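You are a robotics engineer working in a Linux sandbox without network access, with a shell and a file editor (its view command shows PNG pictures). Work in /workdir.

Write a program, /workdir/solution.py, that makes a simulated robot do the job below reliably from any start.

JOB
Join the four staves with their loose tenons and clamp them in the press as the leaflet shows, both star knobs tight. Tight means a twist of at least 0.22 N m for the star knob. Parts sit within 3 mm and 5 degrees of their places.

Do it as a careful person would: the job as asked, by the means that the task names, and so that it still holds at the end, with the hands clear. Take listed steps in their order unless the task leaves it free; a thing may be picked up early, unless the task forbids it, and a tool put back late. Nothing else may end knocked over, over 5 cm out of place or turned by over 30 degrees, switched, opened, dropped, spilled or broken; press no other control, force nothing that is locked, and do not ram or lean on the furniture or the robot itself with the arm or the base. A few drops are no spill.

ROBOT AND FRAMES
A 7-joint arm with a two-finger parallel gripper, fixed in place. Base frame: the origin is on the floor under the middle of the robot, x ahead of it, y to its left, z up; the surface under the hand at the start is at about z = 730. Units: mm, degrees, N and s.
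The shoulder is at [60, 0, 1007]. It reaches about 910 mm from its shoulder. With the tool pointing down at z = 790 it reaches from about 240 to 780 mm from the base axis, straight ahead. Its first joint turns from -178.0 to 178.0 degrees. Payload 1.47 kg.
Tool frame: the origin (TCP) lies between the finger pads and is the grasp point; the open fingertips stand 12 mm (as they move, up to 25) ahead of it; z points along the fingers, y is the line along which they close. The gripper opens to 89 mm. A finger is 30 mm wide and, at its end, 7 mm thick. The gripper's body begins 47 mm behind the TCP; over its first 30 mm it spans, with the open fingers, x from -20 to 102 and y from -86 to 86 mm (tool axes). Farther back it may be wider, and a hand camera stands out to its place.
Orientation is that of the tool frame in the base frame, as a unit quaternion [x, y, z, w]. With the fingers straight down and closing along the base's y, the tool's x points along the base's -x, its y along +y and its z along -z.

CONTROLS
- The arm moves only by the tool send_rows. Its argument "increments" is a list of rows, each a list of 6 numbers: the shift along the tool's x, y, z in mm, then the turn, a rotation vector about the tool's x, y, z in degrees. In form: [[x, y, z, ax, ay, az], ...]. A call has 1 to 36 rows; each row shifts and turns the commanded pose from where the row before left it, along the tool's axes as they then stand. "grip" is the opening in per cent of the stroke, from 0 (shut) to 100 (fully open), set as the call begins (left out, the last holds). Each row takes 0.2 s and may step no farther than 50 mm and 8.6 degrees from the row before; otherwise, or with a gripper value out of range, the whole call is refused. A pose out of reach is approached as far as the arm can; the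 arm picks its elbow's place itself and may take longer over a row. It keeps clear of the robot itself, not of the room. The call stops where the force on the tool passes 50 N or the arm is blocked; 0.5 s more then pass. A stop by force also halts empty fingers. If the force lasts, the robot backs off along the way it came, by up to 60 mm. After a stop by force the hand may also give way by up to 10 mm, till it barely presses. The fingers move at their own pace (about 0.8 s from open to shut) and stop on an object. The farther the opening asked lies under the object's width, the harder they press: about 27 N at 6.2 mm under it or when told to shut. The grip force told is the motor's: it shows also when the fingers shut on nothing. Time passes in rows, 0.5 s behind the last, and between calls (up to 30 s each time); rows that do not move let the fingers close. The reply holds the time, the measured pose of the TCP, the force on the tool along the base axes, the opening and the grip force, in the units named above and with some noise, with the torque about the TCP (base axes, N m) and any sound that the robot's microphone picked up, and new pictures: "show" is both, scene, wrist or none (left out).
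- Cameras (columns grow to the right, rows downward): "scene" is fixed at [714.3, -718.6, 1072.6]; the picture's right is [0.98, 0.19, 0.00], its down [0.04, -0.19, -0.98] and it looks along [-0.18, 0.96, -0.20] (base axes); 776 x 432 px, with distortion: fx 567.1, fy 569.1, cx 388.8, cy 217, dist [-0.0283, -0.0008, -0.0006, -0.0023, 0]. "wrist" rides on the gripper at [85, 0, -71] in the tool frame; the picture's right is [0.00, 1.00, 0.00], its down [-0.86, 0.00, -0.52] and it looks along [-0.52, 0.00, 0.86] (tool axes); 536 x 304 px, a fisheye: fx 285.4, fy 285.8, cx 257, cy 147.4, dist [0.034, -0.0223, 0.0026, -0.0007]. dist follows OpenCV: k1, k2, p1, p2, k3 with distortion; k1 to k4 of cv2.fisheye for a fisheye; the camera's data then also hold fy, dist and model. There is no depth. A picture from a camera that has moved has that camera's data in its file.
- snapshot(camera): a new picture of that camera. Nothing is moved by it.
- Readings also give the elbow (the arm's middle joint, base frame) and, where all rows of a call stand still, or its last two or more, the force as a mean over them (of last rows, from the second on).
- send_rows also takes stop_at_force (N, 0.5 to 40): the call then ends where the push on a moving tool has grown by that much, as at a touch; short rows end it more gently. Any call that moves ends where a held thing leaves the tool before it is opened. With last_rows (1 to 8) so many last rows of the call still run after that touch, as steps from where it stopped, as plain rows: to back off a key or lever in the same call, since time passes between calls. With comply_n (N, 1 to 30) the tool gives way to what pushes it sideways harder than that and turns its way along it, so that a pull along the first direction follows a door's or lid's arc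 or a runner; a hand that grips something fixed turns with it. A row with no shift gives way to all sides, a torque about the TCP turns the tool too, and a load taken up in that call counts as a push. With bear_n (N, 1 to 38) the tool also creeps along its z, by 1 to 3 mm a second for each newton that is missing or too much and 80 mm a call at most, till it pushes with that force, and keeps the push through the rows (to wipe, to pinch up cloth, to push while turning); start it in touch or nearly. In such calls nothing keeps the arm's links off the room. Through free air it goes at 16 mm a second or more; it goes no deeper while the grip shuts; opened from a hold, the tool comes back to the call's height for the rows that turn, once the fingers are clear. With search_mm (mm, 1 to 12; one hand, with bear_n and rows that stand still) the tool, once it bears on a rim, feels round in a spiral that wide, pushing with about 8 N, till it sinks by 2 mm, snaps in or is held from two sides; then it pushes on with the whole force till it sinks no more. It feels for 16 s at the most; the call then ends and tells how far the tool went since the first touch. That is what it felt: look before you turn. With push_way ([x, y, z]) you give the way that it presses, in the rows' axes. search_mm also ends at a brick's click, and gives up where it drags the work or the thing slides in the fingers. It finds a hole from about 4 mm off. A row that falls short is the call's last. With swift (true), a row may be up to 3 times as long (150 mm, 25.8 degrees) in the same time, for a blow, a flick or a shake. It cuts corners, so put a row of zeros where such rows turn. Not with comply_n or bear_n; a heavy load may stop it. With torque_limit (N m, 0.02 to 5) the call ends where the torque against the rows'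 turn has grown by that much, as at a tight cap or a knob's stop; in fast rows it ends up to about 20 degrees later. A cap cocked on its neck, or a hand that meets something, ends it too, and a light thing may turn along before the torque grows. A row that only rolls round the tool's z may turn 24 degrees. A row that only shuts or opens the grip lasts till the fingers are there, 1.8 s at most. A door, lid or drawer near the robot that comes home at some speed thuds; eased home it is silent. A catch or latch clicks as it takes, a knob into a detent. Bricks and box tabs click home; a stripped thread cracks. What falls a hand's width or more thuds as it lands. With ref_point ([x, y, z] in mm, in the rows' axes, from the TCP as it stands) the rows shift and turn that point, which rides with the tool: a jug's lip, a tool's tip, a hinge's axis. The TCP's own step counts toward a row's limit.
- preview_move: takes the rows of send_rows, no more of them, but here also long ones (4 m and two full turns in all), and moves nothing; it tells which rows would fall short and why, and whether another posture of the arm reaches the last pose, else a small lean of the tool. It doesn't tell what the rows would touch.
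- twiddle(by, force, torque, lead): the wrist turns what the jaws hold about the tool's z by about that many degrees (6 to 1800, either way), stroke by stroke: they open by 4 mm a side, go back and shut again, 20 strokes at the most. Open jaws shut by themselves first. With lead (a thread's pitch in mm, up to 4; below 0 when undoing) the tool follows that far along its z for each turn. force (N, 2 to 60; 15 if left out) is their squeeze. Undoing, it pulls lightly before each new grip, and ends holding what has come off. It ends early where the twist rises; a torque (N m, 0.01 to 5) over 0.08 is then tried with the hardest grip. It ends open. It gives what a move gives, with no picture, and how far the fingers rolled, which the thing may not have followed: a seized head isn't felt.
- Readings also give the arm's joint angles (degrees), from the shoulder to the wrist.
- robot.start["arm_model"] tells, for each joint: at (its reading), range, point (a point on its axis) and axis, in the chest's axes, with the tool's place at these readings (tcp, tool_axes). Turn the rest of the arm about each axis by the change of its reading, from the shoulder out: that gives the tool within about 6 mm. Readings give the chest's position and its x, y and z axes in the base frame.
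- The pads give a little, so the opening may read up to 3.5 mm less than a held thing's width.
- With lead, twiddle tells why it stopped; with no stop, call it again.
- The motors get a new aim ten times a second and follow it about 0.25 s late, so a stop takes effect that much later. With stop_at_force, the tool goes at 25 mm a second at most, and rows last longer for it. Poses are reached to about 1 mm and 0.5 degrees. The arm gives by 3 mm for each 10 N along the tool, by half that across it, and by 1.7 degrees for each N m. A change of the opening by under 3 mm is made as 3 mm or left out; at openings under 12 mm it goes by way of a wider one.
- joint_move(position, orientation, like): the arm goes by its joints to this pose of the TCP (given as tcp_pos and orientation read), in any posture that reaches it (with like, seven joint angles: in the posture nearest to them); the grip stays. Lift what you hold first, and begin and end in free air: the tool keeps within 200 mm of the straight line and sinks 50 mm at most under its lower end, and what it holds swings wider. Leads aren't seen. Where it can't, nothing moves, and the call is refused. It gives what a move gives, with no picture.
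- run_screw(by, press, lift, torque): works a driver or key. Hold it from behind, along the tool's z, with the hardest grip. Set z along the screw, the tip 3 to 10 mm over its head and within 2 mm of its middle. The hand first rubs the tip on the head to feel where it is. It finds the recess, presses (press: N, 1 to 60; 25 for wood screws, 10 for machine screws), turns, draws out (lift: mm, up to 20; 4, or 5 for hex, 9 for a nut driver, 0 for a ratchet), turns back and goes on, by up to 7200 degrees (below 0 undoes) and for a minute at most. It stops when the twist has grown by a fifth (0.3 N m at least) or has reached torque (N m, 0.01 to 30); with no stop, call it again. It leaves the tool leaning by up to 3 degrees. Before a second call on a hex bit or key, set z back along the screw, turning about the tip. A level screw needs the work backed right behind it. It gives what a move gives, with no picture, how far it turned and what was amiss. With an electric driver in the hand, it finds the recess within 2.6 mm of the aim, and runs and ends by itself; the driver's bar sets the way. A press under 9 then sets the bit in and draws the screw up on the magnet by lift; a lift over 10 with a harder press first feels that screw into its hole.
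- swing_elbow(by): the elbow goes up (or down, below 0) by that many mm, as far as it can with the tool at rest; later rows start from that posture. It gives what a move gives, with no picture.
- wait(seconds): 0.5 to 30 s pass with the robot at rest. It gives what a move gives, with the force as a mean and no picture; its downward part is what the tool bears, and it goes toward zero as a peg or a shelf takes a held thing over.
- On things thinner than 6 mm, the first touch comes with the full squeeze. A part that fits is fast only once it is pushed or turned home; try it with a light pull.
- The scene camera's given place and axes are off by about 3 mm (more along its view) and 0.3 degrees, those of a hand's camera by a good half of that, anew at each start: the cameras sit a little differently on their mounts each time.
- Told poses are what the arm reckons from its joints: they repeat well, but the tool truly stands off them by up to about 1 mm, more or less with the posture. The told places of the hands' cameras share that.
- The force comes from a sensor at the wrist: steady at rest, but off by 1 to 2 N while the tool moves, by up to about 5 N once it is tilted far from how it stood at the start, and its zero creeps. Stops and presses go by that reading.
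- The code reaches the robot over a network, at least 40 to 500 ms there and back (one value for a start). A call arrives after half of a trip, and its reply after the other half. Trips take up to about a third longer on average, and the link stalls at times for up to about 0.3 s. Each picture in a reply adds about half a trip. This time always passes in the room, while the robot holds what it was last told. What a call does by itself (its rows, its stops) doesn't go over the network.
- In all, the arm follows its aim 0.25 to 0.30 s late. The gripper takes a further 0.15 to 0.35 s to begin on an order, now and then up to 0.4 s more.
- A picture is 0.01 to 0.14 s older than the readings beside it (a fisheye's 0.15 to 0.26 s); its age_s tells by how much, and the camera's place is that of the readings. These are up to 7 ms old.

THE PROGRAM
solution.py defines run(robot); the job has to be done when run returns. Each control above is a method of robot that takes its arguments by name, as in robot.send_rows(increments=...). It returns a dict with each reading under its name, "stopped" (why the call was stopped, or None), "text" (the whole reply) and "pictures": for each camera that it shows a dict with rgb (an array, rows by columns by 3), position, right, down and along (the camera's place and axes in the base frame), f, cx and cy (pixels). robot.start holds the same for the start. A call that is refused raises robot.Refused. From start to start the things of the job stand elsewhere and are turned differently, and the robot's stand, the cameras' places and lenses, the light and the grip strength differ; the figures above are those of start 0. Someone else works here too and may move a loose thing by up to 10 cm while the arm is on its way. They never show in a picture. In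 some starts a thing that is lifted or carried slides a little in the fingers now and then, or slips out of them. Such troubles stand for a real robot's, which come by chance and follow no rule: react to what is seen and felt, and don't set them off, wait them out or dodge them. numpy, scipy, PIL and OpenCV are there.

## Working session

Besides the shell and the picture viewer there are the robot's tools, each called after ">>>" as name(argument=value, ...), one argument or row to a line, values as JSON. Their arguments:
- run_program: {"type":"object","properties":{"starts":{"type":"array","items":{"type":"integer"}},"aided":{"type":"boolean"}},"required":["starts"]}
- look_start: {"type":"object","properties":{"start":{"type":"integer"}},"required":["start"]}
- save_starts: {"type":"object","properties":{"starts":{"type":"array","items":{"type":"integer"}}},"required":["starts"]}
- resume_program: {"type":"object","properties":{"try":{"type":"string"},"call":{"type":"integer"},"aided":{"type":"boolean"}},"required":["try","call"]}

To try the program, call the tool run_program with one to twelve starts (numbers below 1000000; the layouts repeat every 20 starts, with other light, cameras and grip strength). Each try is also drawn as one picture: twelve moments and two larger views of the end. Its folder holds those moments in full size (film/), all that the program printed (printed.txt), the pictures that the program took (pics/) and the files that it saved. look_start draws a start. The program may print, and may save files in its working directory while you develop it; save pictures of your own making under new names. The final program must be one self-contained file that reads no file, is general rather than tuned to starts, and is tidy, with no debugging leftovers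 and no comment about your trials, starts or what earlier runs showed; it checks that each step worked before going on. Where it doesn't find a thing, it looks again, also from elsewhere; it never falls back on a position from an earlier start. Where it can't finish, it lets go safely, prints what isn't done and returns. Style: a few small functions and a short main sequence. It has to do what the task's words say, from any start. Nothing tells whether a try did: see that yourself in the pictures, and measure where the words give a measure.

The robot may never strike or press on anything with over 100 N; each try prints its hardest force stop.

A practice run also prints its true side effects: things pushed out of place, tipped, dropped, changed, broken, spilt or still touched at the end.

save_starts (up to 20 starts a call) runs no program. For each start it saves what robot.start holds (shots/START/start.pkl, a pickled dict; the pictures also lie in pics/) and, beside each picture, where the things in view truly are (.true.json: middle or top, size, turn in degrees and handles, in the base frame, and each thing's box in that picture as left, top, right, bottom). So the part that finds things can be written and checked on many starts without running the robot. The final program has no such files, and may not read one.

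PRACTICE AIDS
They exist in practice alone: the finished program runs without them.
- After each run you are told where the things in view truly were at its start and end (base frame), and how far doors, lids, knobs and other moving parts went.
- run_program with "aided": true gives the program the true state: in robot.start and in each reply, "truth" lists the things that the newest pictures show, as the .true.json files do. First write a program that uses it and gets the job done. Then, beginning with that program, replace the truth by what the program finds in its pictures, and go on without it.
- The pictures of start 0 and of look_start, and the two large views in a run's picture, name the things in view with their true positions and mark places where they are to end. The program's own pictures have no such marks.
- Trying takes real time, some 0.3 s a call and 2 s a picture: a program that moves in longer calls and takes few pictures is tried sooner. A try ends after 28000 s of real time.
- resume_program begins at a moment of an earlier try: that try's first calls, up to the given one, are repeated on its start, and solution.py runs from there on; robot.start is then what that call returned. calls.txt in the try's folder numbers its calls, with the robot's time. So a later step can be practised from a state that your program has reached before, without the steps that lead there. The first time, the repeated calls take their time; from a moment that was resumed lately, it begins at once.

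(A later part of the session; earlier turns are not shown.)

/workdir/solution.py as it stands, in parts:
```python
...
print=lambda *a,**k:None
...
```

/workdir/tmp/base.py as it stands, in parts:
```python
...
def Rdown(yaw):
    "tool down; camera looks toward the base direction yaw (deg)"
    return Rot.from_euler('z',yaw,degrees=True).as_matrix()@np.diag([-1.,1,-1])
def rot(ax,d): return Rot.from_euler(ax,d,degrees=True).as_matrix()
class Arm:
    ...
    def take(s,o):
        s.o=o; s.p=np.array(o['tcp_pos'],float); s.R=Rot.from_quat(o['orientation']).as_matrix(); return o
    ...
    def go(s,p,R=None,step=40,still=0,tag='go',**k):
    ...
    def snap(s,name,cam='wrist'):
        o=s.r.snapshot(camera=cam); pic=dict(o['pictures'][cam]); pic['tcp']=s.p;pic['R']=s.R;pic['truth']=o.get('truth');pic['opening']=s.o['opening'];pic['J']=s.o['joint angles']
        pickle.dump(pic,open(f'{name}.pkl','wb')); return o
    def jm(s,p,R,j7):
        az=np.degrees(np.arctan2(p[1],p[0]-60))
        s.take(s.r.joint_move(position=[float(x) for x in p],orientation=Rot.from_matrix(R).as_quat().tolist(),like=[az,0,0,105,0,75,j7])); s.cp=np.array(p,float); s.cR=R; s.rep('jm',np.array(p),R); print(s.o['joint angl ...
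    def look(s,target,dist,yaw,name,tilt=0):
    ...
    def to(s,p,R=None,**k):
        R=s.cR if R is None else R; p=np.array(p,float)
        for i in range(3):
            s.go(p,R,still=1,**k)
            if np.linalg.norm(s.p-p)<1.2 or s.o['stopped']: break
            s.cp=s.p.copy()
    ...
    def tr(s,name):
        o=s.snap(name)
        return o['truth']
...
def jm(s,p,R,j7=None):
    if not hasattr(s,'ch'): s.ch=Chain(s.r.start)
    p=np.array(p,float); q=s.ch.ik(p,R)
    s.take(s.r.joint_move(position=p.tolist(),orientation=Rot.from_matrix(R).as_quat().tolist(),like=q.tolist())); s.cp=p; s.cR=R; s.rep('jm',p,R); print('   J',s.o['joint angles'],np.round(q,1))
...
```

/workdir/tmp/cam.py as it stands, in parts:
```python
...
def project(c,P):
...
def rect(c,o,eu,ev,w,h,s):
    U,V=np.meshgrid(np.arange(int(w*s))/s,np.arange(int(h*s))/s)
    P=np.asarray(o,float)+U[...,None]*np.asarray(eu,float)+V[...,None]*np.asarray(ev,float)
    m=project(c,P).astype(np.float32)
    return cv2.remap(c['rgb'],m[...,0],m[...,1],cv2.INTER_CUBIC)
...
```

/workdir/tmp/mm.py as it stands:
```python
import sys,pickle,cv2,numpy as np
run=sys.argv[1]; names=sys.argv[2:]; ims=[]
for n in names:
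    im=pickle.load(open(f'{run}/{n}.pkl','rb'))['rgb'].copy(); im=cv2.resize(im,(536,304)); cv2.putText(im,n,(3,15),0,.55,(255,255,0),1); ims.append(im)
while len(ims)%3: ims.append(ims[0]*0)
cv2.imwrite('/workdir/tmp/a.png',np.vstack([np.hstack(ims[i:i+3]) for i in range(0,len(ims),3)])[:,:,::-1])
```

View /workdir/tmp/a.png

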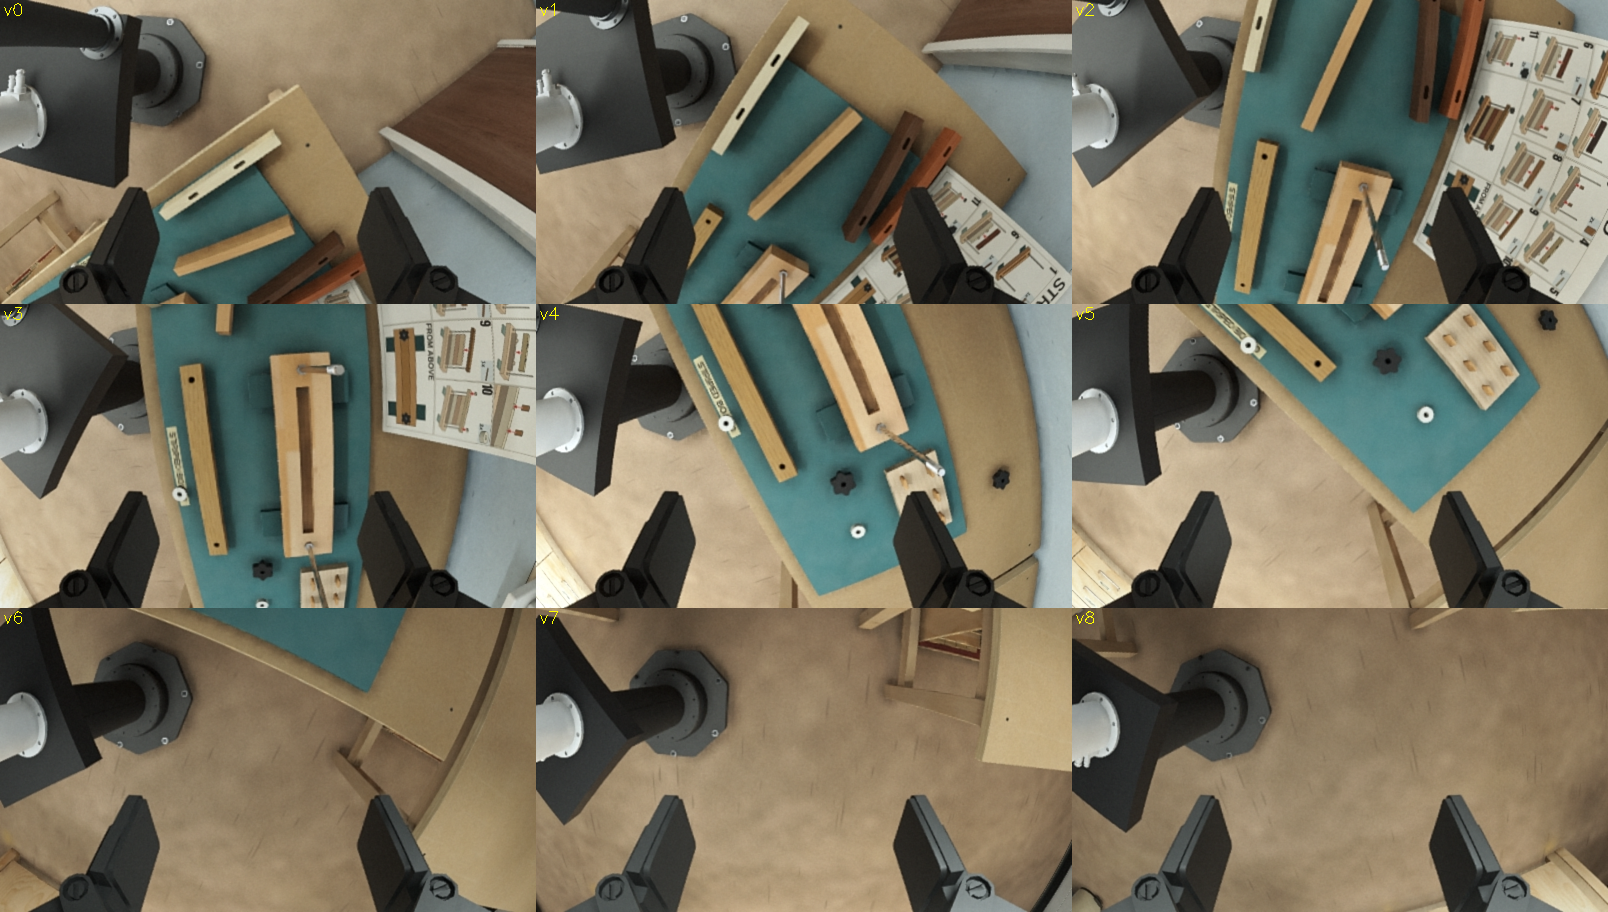

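```bash
cd /workdir
cat > tmp/data.py <<'E'
import pickle,glob,numpy as np
def rundir(s): return glob.glob(f'/workdir/runs/01[23]_start{s}')[0]
def views(s): return [pickle.load(open(f'{rundir(s)}/v{k}.pkl','rb')) for k in range(9)]
def start(s): return pickle.load(open(f'{rundir(s)}/start.pkl','rb'))
def truth(s):
    T=[]
    for v in views(s)+[start(s)]:
        for t in v['truth'] or []:
            if not any(t['name']==u['name'] and np.linalg.norm(np.subtract(t['centre'],u['centre']))<5 for u in T): T.append(t)
    return T
E
cat > tmp/mos.py <<'E'
import sys; sys.path.insert(0,'/workdir/tmp')
from data import *; from cam import *
out=[]
for s in map(int,sys.argv[1:]):
    T=truth(s); pr=[t for t in T if t['name']=='panel press'][0]; a=np.radians(pr['yaw']); eu=np.array([np.cos(a),np.sin(a),0]); ev=np.array([-eu[1],eu[0],0])
    o=np.array([*pr['centre'][:2],760])-eu*530+ev*260
    U,V=np.meshgrid(np.arange(0,1060,2.),np.arange(0,600,2.)); P=o+U[...,None]*eu-V[...,None]*ev
    best=np.full(U.shape,1e9); im=np.zeros(U.shape+(3,),np.uint8)
    for c in views(s):
        m=project(c,P).astype(np.float32); d=np.linalg.norm(P-np.array(c['position']),axis=-1)
        ok=(m[...,0]>0)&(m[...,0]<535)&(m[...,1]>0)&(m[...,1]<303)&~((m[...,1]>180)&((m[...,0]<175)|(m[...,0]>345)))&(d<best)
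        im[ok]=cv2.remap(c['rgb'],m[...,0],m[...,1],cv2.INTER_CUBIC)[ok]; best[ok]=d[ok]
    cv2.putText(im,str(s),(3,15),0,.55,(255,255,0),1); out.append(im)
while len(out)%3: out.append(out[0]*0)
cv2.imwrite('/workdir/tmp/a.png',np.vstack([np.hstack(out[i:i+3]) for i in range(0,len(out),3)])[:,:,::-1])
E
python tmp/mos.py 100 101 102 103 104 105 106 107 108 109 110 111; cp tmp/a.png tmp/b.png;  python tmp/mos.py 112 113 114 115 116 117 118 119
```

```text
(no output)
```

View /workdir/tmp/b.png

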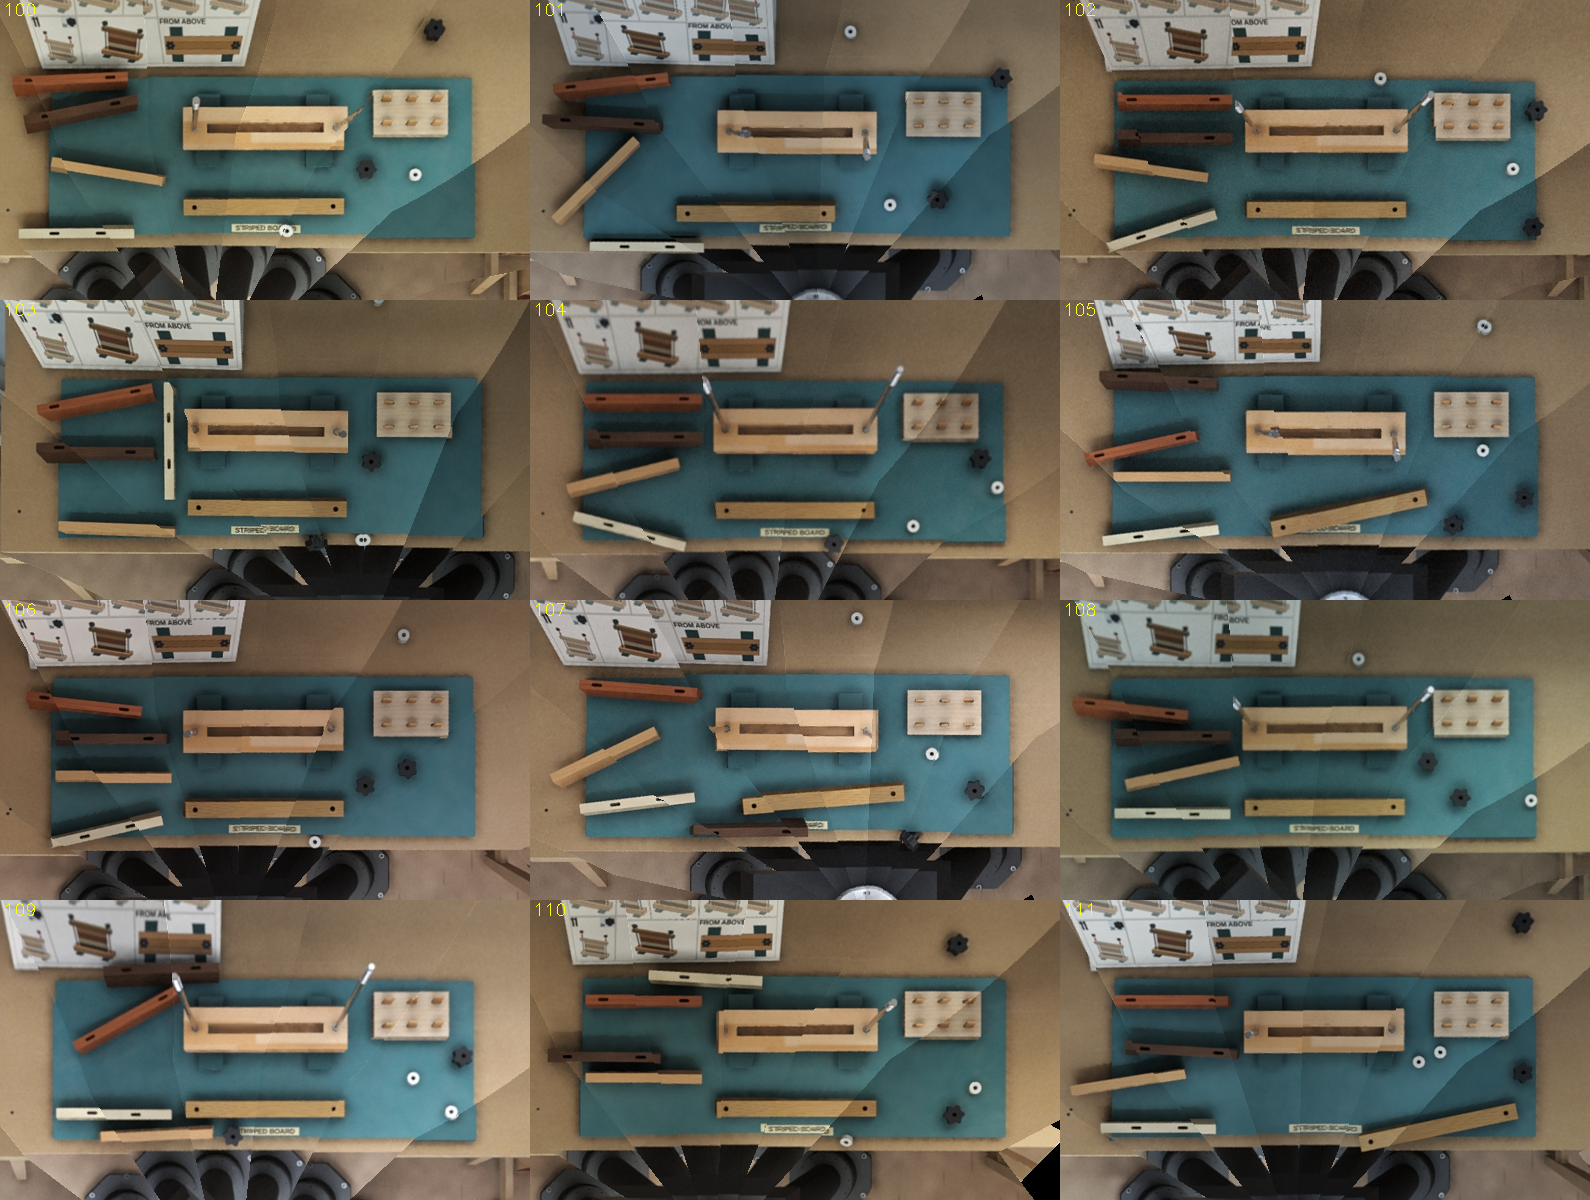

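View /workdir/tmp/a.png

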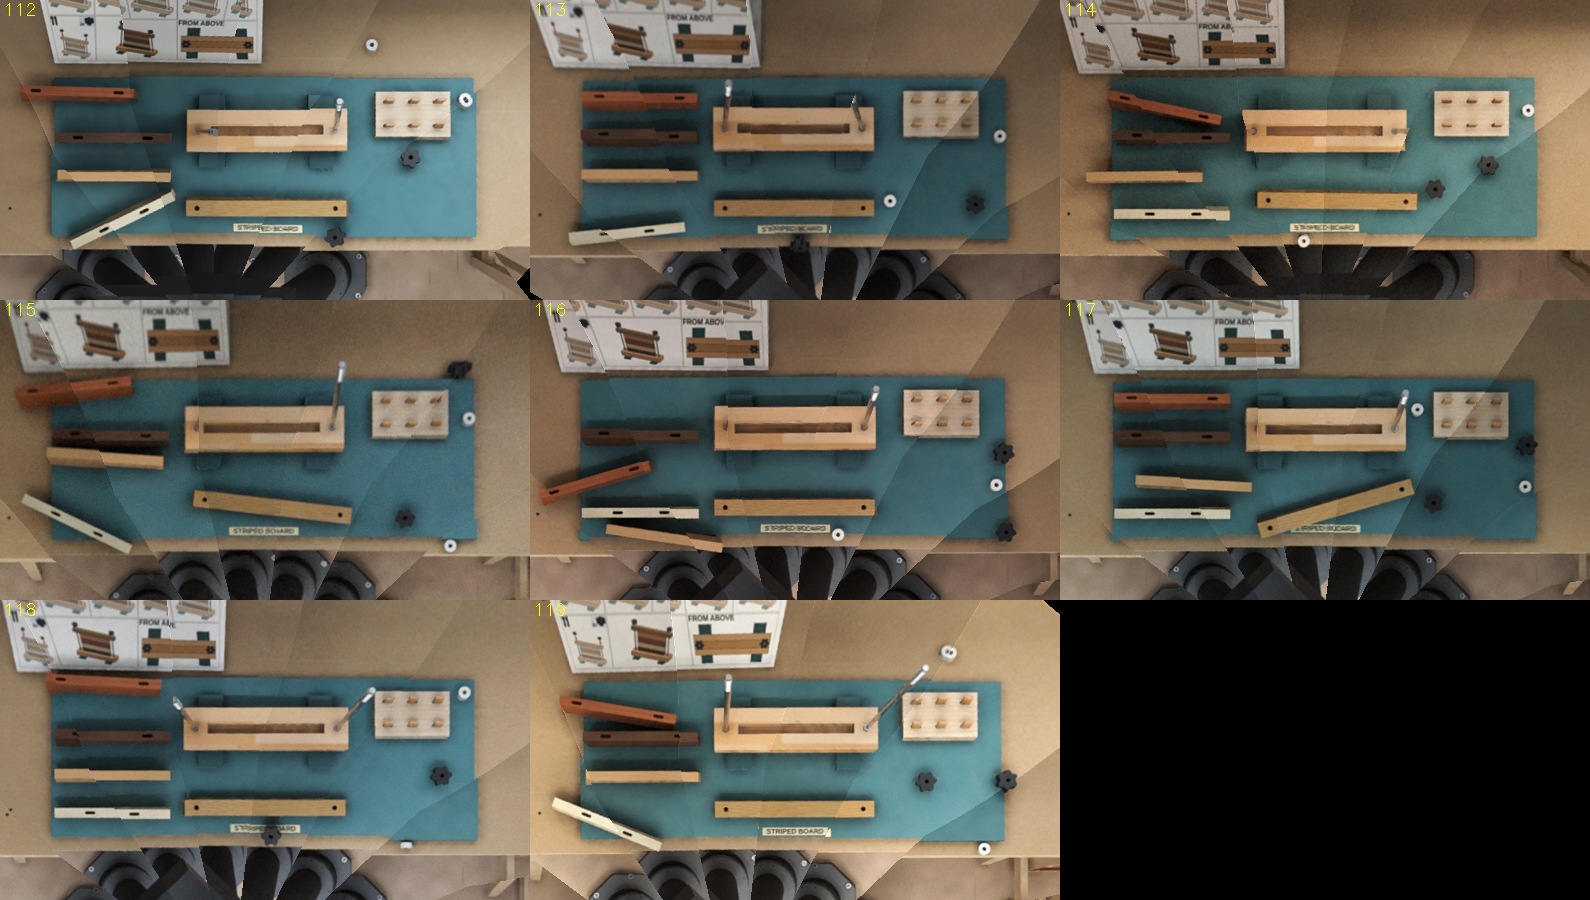

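```bash
cd /workdir; python - <<'E'
import sys; sys.path.insert(0,'tmp')
from data import *; from cam import *
for s in (103,107,113,115,110,118):
    for t in truth(s):
        if t['tilt']>0 and 'leaf' not in t['name']: print(s,{k:v for k,v in t.items() if k!='box'})
print({t['name']:t['size'] for t in truth(100)})
c=views(100)[0]; print(c.keys())
E
python tmp/mm.py runs/005_start12 p0 p1 p3 r0 t0 k0 k1 s0 b0
```

```text
103 {'name': 'star knob', 'centre': [277.0, 89.0, 744.0], 'size': [42.0, 38.0, 23.0], 'yaw': -140.0, 'tilt': 44, 'foot_top_z': [717.0, 771.0]}
107 {'name': 'star knob', 'centre': [226.0, -85.0, 744.0], 'size': [42.0, 38.0, 23.0], 'yaw': 89.0, 'tilt': 45, 'foot_top_z': [717.0, 772.0]}
113 {'name': 'star knob', 'centre': [244.0, 213.0, 744.0], 'size': [42.0, 38.0, 23.0], 'yaw': -45.0, 'tilt': 45, 'foot_top_z': [723.0, 766.0]}
115 {'name': 'star knob', 'centre': [845.0, 194.0, 744.0], 'size': [42.0, 38.0, 23.0], 'yaw': 130.0, 'tilt': 39, 'foot_top_z': [719.0, 769.0]}
110 {'name': 'nylon spacer', 'centre': [283.0, -257.0, 741.0], 'size': [24.0, 23.0, 10.0], 'yaw': -136.0, 'tilt': 38, 'foot_top_z': [727.0, 755.0]}
118 {'name': 'nylon spacer', 'centre': [507.0, -42.0, 741.0], 'size': [24.0, 23.0, 10.0], 'yaw': -44.0, 'tilt': 90, 'foot_top_z': [726.0, 756.0]}
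{'walnut stave': [228.0, 18.0, 42.0], 'loose tenon': [20.0, 6.0, 30.0], 'maple stave': [228.0, 18.0, 34.0], 'cherry stave': [228.0, 18.0, 36.0], 'beech stave': [228.0, 18.0, 38.0], 'clamp bar': [320.0, 32.0, 22.0], 'nylon spacer': [24.0, 23.0, 10.0], 'star knob': [42.0, 38.0, 23.0], 'panel press': [320.0, 150.0, 227.0], 'tenon block': [150.0, 90.0, 17.0]}
dict_keys(['position', 'right', 'down', 'along', 'f', 'cx', 'cy', 'fy', 'dist', 'model', 'age_s', 'rgb', 'tcp', 'R', 'truth', 'opening', 'J'])
```

View /workdir/tmp/a.png

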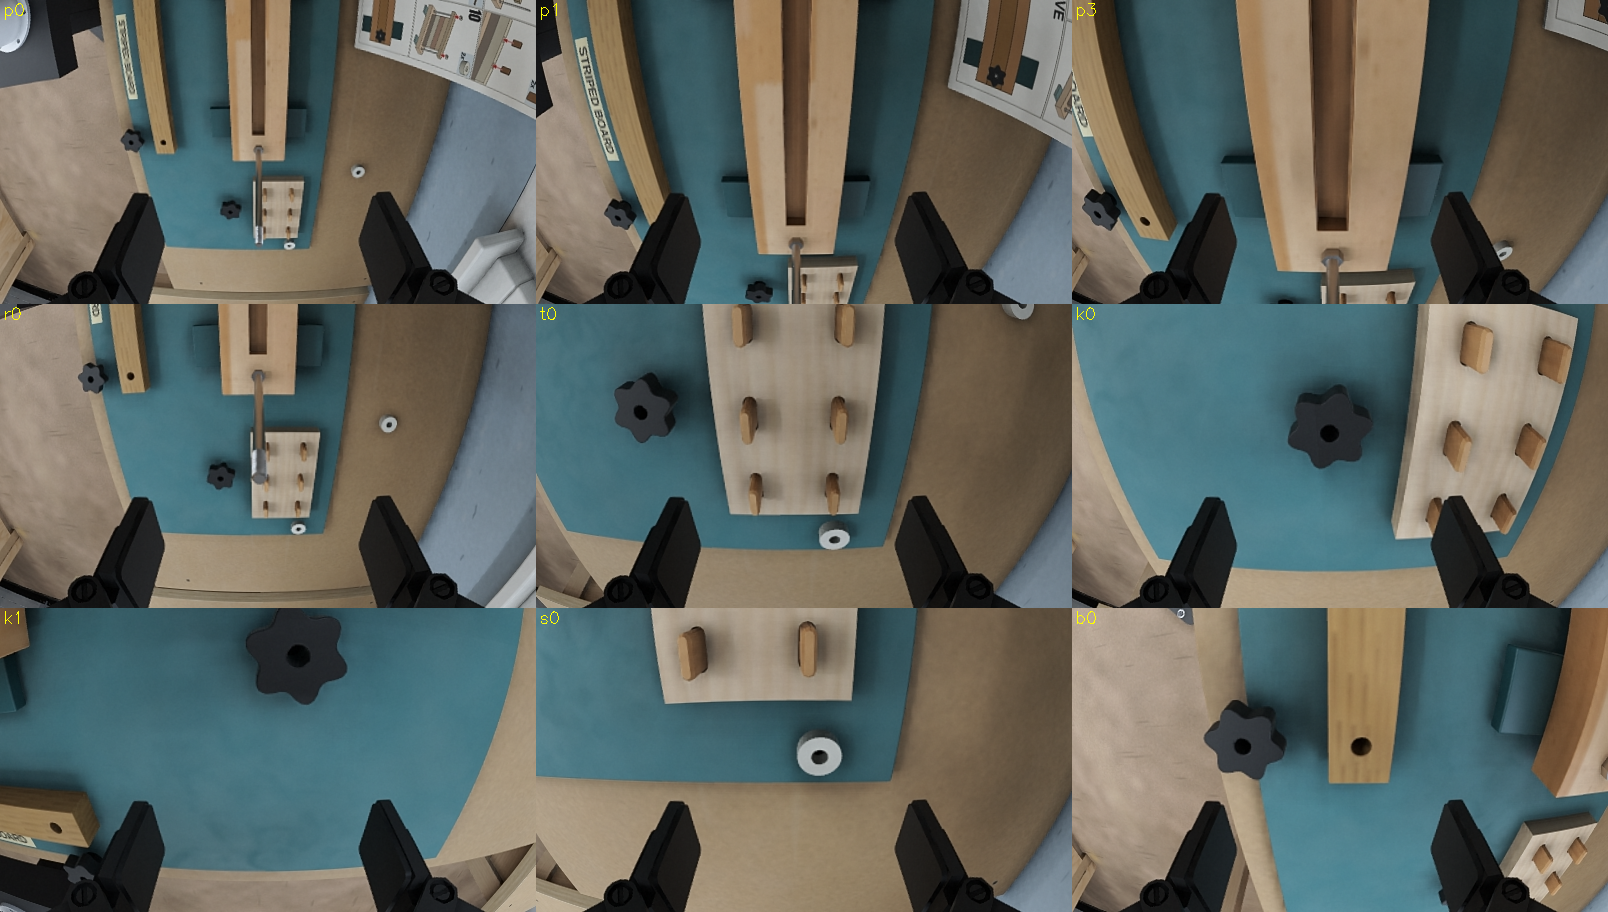

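```bash
cd /workdir; cp tmp/base.py solution.py; cat >> solution.py <<'E'

print=lambda *a,**k:None
def look(a,p,side,name,pitch=30,z=1030,rmax=610):
    az=np.degrees(np.arctan2(p[1],p[0]-60)); r=np.clip(np.hypot(p[0]-60,p[1]),330,rmax)
    R=Rdown(az-90*side)@rot('y',pitch); c=np.array([60+r*np.cos(np.radians(az)),r*np.sin(np.radians(az)),0]); t=c-R@np.array([85,0,-71]); t[2]=z
    a.jm(t,R); a.r.wait(seconds=.5); a.take(a.r.wait(seconds=.5)); a.snap(name); return t,R
def run(robot):
    a=Arm(robot); pickle.dump(robot.start,open('start.pkl','wb'))
    a.go([*a.p[:2],max(1070,a.p[2])])
    T=list(robot.start['truth'])
    def add(n):
        for t in a.tr(n):
            if not any(t['name']==u['name'] and np.linalg.norm(np.subtract(t['centre'],u['centre']))<5 for u in T): T.append(t)
    for k,az in enumerate(range(90,-51,-20)):
        r=np.radians(az); look(a,[60+500*np.cos(r),500*np.sin(r)],1,f'v{k}',z=1070); add(f'v{k}')
    pr=[t for t in T if t['name']=='panel press'][0]; c=np.array(pr['centre']); y=pr['yaw']; u=np.array([np.cos(np.radians(y)),np.sin(np.radians(y)),0])
    for i,s in enumerate((1,-1)):
        yaw=y+90-90*s
        a.jm([*(c+u*s*40)[:2],1020],Rdown(yaw)@rot('y',30)); a.take(a.r.wait(seconds=.5)); a.snap(f'c{i}0')
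        a.jm([*c[:2],1020],Rdown(yaw)); a.take(a.r.wait(seconds=.5)); a.snap(f'c{i}1')
        a.to([*c[:2],870],step=50); a.take(a.r.wait(seconds=.5)); a.snap(f'c{i}2'); a.go([*c[:2],1020],step=50)
    for i,t in enumerate(T):
        n=t['name'].split()
        if n[-1] in('stave','bar','block'): look(a,t['centre'],1,f'{n[0]}')
        if n[-1] in('knob','spacer'):
            look(a,t['centre'],-1,f'{n[-1]}{i}b'); p,R=look(a,t['centre'],1,f'{n[-1]}{i}a')
            if t['tilt']>10:
                a.to([*p[:2],850],step=50); a.take(a.r.wait(seconds=.5)); a.snap(f'{n[-1]}{i}c'); a.go(p,step=50)
                if np.hypot(*t['centre'][:2])<600:
                  for k,d in enumerate((-70,70)):
                    q=p+R@np.array([0,d,0]) if 0 else p+Rdown(np.degrees(np.arctan2(p[1],p[0]-60))-90)@np.array([d,0,0])
                    a.to([*q[:2],850],step=50); a.take(a.r.wait(seconds=.5)); a.snap(f'{n[-1]}{i}d{k}')
                  a.go(p,step=50)
    pickle.dump(T,open('T.pkl','wb'))
E
```

```text
(no output)
```

>>> run_program(
  starts=[123,127,130,133,135,138],
  aided=true,
)

```text
start 123: the program ran to its end; ended at 169 s after 129 calls; force stops 0; side effects: none; picture: runs/014_start123/film.png
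truly, at the start (base frame, mm): walnut stave middle [456.0, 529.0, 761.0], turned 90.0 degrees; loose tenon middle [516.0, -55.0, 760.0], turned -90.0 degrees; loose tenon middle [516.0, -105.0, 760.0], turned -90.0 degrees; maple stave middle [480.0, 387.0, 757.0], turned 1.0 degrees; loose tenon middle [516.0, -155.0, 760.0], turned -90.0 degrees; loose tenon middle [564.0, -55.0, 760.0], turned -90.0 degrees; cherry stave middle [560.0, 531.0, 758.0], turned 101.0 degrees; loose tenon middle [564.0, -105.0, 760.0], turned -90.0 degrees; loose tenon middle [564.0, -155.0, 760.0], turned -90.0 degrees; beech stave middle [304.0, 488.0, 759.0], turned 88.0 degrees; clamp bar middle [350.0, 190.0, 751.0], turned -90.0 degrees; nylon spacer middle [277.0, -3.0, 735.0], turned -45.0 degrees; nylon spacer middle [788.0, -37.0, 735.0], turned -16.0 degrees; star knob middle [445.0, -20.0, 752.0], turned 3.0 degrees; star knob middle [277.0, 89.0, 744.0], turned -140.0 degrees; tenon block middle [540.0, -105.0, 749.0], turned -90.0 degrees
truly, at the end (base frame, mm): walnut stave middle [456.0, 529.0, 761.0], turned 90.0 degrees; loose tenon middle [516.0, -55.0, 760.0], turned -90.0 degrees; loose tenon middle [516.0, -105.0, 760.0], turned -90.0 degrees; maple stave middle [480.0, 387.0, 757.0], turned 1.0 degrees; loose tenon middle [516.0, -155.0, 760.0], turned -90.0 degrees; loose tenon middle [564.0, -55.0, 760.0], turned -90.0 degrees; cherry stave middle [560.0, 531.0, 758.0], turned 101.0 degrees; loose tenon middle [564.0, -105.0, 760.0], turned -90.0 degrees; loose tenon middle [564.0, -155.0, 760.0], turned -90.0 degrees; beech stave middle [304.0, 488.0, 759.0], turned 88.0 degrees; clamp bar middle [350.0, 190.0, 751.0], turned -90.0 degrees; nylon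 spacer middle [277.0, -3.0, 735.0], turned -45.0 degrees; nylon spacer middle [788.0, -37.0, 735.0], turned -16.0 degrees; star knob middle [445.0, -20.0, 752.0], turned 3.0 degrees; star knob middle [277.0, 89.0, 744.0], turned -140.0 degrees; tenon block middle [540.0, -105.0, 749.0], turned -90.0 degrees

start 127: the program ran to its end; ended at 206 s after 128 calls; force stops 0; side effects: none; picture: runs/014_start127/film.png
truly, at the start (base frame, mm): walnut stave middle [256.0, 236.0, 761.0], turned 91.0 degrees; loose tenon middle [466.0, -105.0, 760.0], turned -90.0 degrees; loose tenon middle [466.0, -155.0, 760.0], turned -90.0 degrees; maple stave middle [308.0, 456.0, 757.0], turned 97.0 degrees; loose tenon middle [466.0, -205.0, 760.0], turned -90.0 degrees; loose tenon middle [514.0, -105.0, 760.0], turned -90.0 degrees; cherry stave middle [533.0, 451.0, 758.0], turned -94.0 degrees; loose tenon middle [514.0, -155.0, 760.0], turned -90.0 degrees; loose tenon middle [514.0, -205.0, 760.0], turned -90.0 degrees; beech stave middle [401.0, 520.0, 759.0], turned 116.0 degrees; clamp bar middle [315.0, 86.0, 751.0], turned 95.0 degrees; nylon spacer middle [404.0, -130.0, 745.0], turned 116.0 degrees; nylon spacer middle [687.0, 15.0, 735.0], turned 111.0 degrees; star knob middle [333.0, -217.0, 752.0], turned 39.0 degrees; star knob middle [226.0, -85.0, 744.0], turned 89.0 degrees; panel press middle [455.0, 140.0, 854.0], turned -90.0 degrees
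truly, at the end (base frame, mm): walnut stave middle [256.0, 236.0, 761.0], turned 91.0 degrees; loose tenon middle [466.0, -105.0, 760.0], turned -90.0 degrees; loose tenon middle [466.0, -155.0, 760.0], turned -90.0 degrees; maple stave middle [308.0, 456.0, 757.0], turned 97.0 degrees; loose tenon middle [466.0, -205.0, 760.0], turned -90.0 degrees; loose tenon middle [514.0, -105.0, 760.0], turned -90.0 degrees; cherry stave middle [533.0, 451.0, 758.0], turned -94.0 degrees; loose tenon middle [514.0, -155.0, 760.0], turned -90.0 degrees; loose tenon middle [514.0, -205.0, 760.0], turned -90.0 degrees; beech stave middle [401.0, 520.0, 759.0], turned 116.0 degrees; clamp bar middle [315.0, 86.0, 751.0], turned 95.0 degrees; nylon spacer middle [404.0, -130.0, 745.0], turned 116.0 degrees; nylon spacer middle [687.0, 15.0, 735.0], turned 111.0 degrees; star knob middle [333.0, -217.0, 752.0], turned 39.0 degrees; star knob middle [226.0, -85.0, 744.0], turned 89.0 degrees; tenon block middle [490.0, -155.0, 749.0], turned -90.0 degrees

start 130: the program ran to its end; ended at 173 s after 128 calls; force stops 0; side effects: none; picture: runs/014_start130/film.png
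truly, at the start (base frame, mm): walnut stave middle [455.0, 224.0, 761.0], turned -90.0 degrees; loose tenon middle [516.0, -405.0, 760.0], turned -90.0 degrees; loose tenon middle [516.0, -455.0, 760.0], turned -90.0 degrees; maple stave middle [608.0, 20.0, 757.0], turned -93.0 degrees; loose tenon middle [516.0, -505.0, 760.0], turned -90.0 degrees; loose tenon middle [564.0, -405.0, 760.0], turned -90.0 degrees; cherry stave middle [565.0, 145.0, 758.0], turned -90.0 degrees; loose tenon middle [564.0, -455.0, 760.0], turned -90.0 degrees; loose tenon middle [564.0, -505.0, 760.0], turned -90.0 degrees; beech stave middle [415.0, 145.0, 759.0], turned -90.0 degrees; clamp bar middle [350.0, -160.0, 751.0], turned -90.0 degrees; nylon spacer middle [283.0, -257.0, 741.0], turned -136.0 degrees; nylon spacer middle [393.0, -522.0, 745.0], turned -162.0 degrees; star knob middle [338.0, -476.0, 752.0], turned 35.0 degrees; star knob middle [684.0, -491.0, 741.0], turned 57.0 degrees; panel press middle [505.0, -160.0, 854.0], turned -90.0 degrees
truly, at the end (base frame, mm): walnut stave middle [455.0, 224.0, 761.0], turned -90.0 degrees; loose tenon middle [516.0, -405.0, 760.0], turned -90.0 degrees; loose tenon middle [516.0, -455.0, 760.0], turned -90.0 degrees; maple stave middle [608.0, 20.0, 757.0], turned -93.0 degrees; loose tenon middle [516.0, -505.0, 760.0], turned -90.0 degrees; loose tenon middle [564.0, -405.0, 760.0], turned -90.0 degrees; cherry stave middle [565.0, 145.0, 758.0], turned -90.0 degrees; loose tenon middle [564.0, -455.0, 760.0], turned -90.0 degrees; loose tenon middle [564.0, -505.0, 760.0], turned -90.0 degrees; beech stave middle [415.0, 145.0, 759.0], turned -90.0 degrees; clamp bar middle [350.0, -160.0, 751.0], turned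 -90.0 degrees; nylon spacer middle [283.0, -257.0, 741.0], turned -136.0 degrees; nylon spacer middle [393.0, -522.0, 745.0], turned -162.0 degrees; star knob middle [338.0, -476.0, 752.0], turned 35.0 degrees; star knob middle [684.0, -491.0, 741.0], turned 57.0 degrees; tenon block middle [540.0, -455.0, 749.0], turned -90.0 degrees

start 133: the program ran to its end; ended at 187 s after 128 calls; force stops 0; side effects: none; picture: runs/014_start133/film.png
truly, at the start (base frame, mm): walnut stave middle [173.0, 590.0, 761.0], turned -45.0 degrees; loose tenon middle [581.0, 220.0, 760.0], turned -45.0 degrees; loose tenon middle [616.0, 185.0, 760.0], turned -45.0 degrees; maple stave middle [19.0, 477.0, 757.0], turned 141.0 degrees; loose tenon middle [651.0, 149.0, 760.0], turned -45.0 degrees; loose tenon middle [614.0, 254.0, 760.0], turned -45.0 degrees; cherry stave middle [226.0, 643.0, 758.0], turned -45.0 degrees; loose tenon middle [650.0, 218.0, 760.0], turned -45.0 degrees; loose tenon middle [685.0, 183.0, 760.0], turned -45.0 degrees; beech stave middle [120.0, 537.0, 759.0], turned -45.0 degrees; clamp bar middle [290.0, 276.0, 751.0], turned -45.0 degrees; nylon spacer middle [435.0, 148.0, 745.0], turned 180.0 degrees; nylon spacer middle [687.0, 86.0, 745.0], turned 24.0 degrees; star knob middle [244.0, 213.0, 744.0], turned -45.0 degrees; star knob middle [552.0, 24.0, 752.0], turned -131.0 degrees
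truly, at the end (base frame, mm): walnut stave middle [173.0, 590.0, 761.0], turned -45.0 degrees; loose tenon middle [581.0, 220.0, 760.0], turned -45.0 degrees; loose tenon middle [616.0, 185.0, 760.0], turned -45.0 degrees; maple stave middle [19.0, 477.0, 757.0], turned 141.0 degrees; loose tenon middle [651.0, 149.0, 760.0], turned -45.0 degrees; loose tenon middle [614.0, 254.0, 760.0], turned -45.0 degrees; cherry stave middle [226.0, 643.0, 758.0], turned -45.0 degrees; loose tenon middle [650.0, 218.0, 760.0], turned -45.0 degrees; loose tenon middle [685.0, 183.0, 760.0], turned -45.0 degrees; beech stave middle [120.0, 537.0, 759.0], turned -45.0 degrees; clamp bar middle [290.0, 276.0, 751.0], turned -45.0 degrees; nylon spacer middle [435.0, 148.0, 745.0], turned 180.0 degrees; nylon spacer middle [687.0, 86.0, 745.0], turned 24.0 degrees; star knob middle [244.0, 213.0, 744.0], turned -45.0 degrees; star knob middle [552.0, 24.0, 752.0], turned -131.0 degrees; tenon block middle [633.0, 202.0, 749.0], turned -45.0 degrees

start 135: the program ran to its end; ended at 170 s after 121 calls; force stops 0; side effects: none; picture: runs/014_start135/film.png
truly, at the start (base frame, mm): walnut stave middle [244.0, 590.0, 761.0], turned -45.0 degrees; loose tenon middle [651.0, 220.0, 760.0], turned -45.0 degrees; loose tenon middle [687.0, 185.0, 760.0], turned -45.0 degrees; maple stave middle [76.0, 519.0, 757.0], turned -71.0 degrees; loose tenon middle [722.0, 149.0, 760.0], turned -45.0 degrees; loose tenon middle [685.0, 254.0, 760.0], turned -45.0 degrees; cherry stave middle [259.0, 709.0, 758.0], turned 141.0 degrees; loose tenon middle [721.0, 218.0, 760.0], turned -45.0 degrees; loose tenon middle [756.0, 183.0, 760.0], turned -45.0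 degrees; beech stave middle [208.0, 570.0, 759.0], turned -49.0 degrees; clamp bar middle [375.0, 267.0, 751.0], turned -52.0 degrees; nylon spacer middle [783.0, 111.0, 745.0], turned -92.0 degrees; nylon spacer middle [573.0, -41.0, 735.0], turned 152.0 degrees; star knob middle [845.0, 194.0, 744.0], turned 130.0 degrees; star knob middle [546.0, 59.0, 752.0], turned 23.0 degrees; panel press middle [470.0, 385.0, 854.0], turned -45.0 degrees
truly, at the end (base frame, mm): walnut stave middle [244.0, 590.0, 761.0], turned -45.0 degrees; loose tenon middle [651.0, 220.0, 760.0], turned -45.0 degrees; loose tenon middle [687.0, 185.0, 760.0], turned -45.0 degrees; maple stave middle [76.0, 519.0, 757.0], turned -71.0 degrees; loose tenon middle [722.0, 149.0, 760.0], turned -45.0 degrees; loose tenon middle [685.0, 254.0, 760.0], turned -45.0 degrees; cherry stave middle [259.0, 709.0, 758.0], turned 141.0 degrees; loose tenon middle [721.0, 218.0, 760.0], turned -45.0 degrees; loose tenon middle [756.0, 183.0, 760.0], turned -45.0 degrees; beech stave middle [208.0, 570.0, 759.0], turned -49.0 degrees; clamp bar middle [375.0, 267.0, 751.0], turned -52.0 degrees; nylon spacer middle [783.0, 111.0, 745.0], turned -92.0 degrees; nylon spacer middle [573.0, -41.0, 735.0], turned 152.0 degrees; star knob middle [845.0, 194.0, 744.0], turned 130.0 degrees; star knob middle [546.0, 59.0, 752.0], turned 23.0 degrees; tenon block middle [704.0, 202.0, 749.0], turned -45.0 degrees

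start 138: the program ran to its end; ended at 188 s after 128 calls; force stops 0; side effects: none; picture: runs/014_start138/film.png
truly, at the start (base frame, mm): walnut stave middle [244.0, 520.0, 761.0], turned -45.0 degrees; loose tenon middle [651.0, 149.0, 760.0], turned -45.0 degrees; loose tenon middle [687.0, 114.0, 760.0], turned -45.0 degrees; maple stave middle [138.0, 414.0, 757.0], turned -45.0 degrees; loose tenon middle [722.0, 78.0, 760.0], turned -45.0 degrees; loose tenon middle [685.0, 183.0, 760.0], turned -45.0 degrees; cherry stave middle [307.0, 607.0, 758.0], turned 132.0 degrees; loose tenon middle [721.0, 148.0, 760.0], turned -45.0 degrees; loose tenon middle [756.0, 112.0, 760.0], turned -45.0 degrees; beech stave middle [191.0, 467.0, 759.0], turned -45.0 degrees; clamp bar middle [361.0, 205.0, 751.0], turned -45.0 degrees; nylon spacer middle [507.0, -42.0, 741.0], turned -44.0 degrees; nylon spacer middle [814.0, 87.0, 745.0], turned -14.0 degrees; star knob middle [327.0, 158.0, 752.0], turned -104.0 degrees; star knob middle [655.0, 1.0, 752.0], turned -98.0 degrees; striped board leaflet middle [428.0, 684.0, 863.0], turned -46.0 degrees
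truly, at the end (base frame, mm): walnut stave middle [244.0, 520.0, 761.0], turned -45.0 degrees; loose tenon middle [651.0, 149.0, 760.0], turned -45.0 degrees; loose tenon middle [687.0, 114.0, 760.0], turned -45.0 degrees; maple stave middle [138.0, 414.0, 757.0], turned -45.0 degrees; loose tenon middle [722.0, 78.0, 760.0], turned -45.0 degrees; loose tenon middle [685.0, 183.0, 760.0], turned -45.0 degrees; cherry stave middle [307.0, 607.0, 758.0], turned 132.0 degrees; loose tenon middle [721.0, 148.0, 760.0], turned -45.0 degrees; loose tenon middle [756.0, 112.0, 760.0], turned -45.0 degrees; beech stave middle [191.0, 467.0, 759.0], turned -45.0 degrees; clamp bar middle [361.0, 205.0, 751.0], turned -45.0 degrees; nylon spacer middle [507.0, -42.0, 741.0], turned -44.0 degrees; nylon spacer middle [814.0, 87.0, 745.0], turned -14.0 degrees; star knob middle [327.0, 158.0, 752.0], turned -104.0 degrees; star knob middle [655.0, 1.0, 752.0], turned -98.0 degrees; tenon block middle [704.0, 131.0, 749.0], turned -45.0 degrees
```

```bash
cd /workdir
python - <<'E'
import sys; sys.path.insert(0,'tmp')
from data import *; from cam import *
rows=[]
for s in (123,127,133,135,130,138):
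    d=f'runs/014_start{s}'; T=pickle.load(open(d+'/T.pkl','rb'))
    for i,t in enumerate(T):
        if t['tilt']>10 and 'leaf' not in t['name']:
            n=t['name'].split()[-1]; r=[]
            for k in ('a','b','c','d0','d1'):
                try: c=pickle.load(open(f'{d}/{n}{i}{k}.pkl','rb'))
                except: r.append(np.zeros((240,240,3),np.uint8)); continue
                P=np.array(t['centre']); z=P-c['position']; z/=np.linalg.norm(z); ex=np.array(c['right']); ex-=z*(ex@z); ex/=np.linalg.norm(ex); ey=np.cross(z,ex)
                im=rect(c,P-40*ex-40*ey,ex,ey,80,80,3); r.append((255*(im/255)**.6).astype(np.uint8))
            rows.append(np.hstack(r))
cv2.imwrite('tmp/a.png',np.vstack(rows)[:,:,::-1])
E
```

```text
(no output)
```

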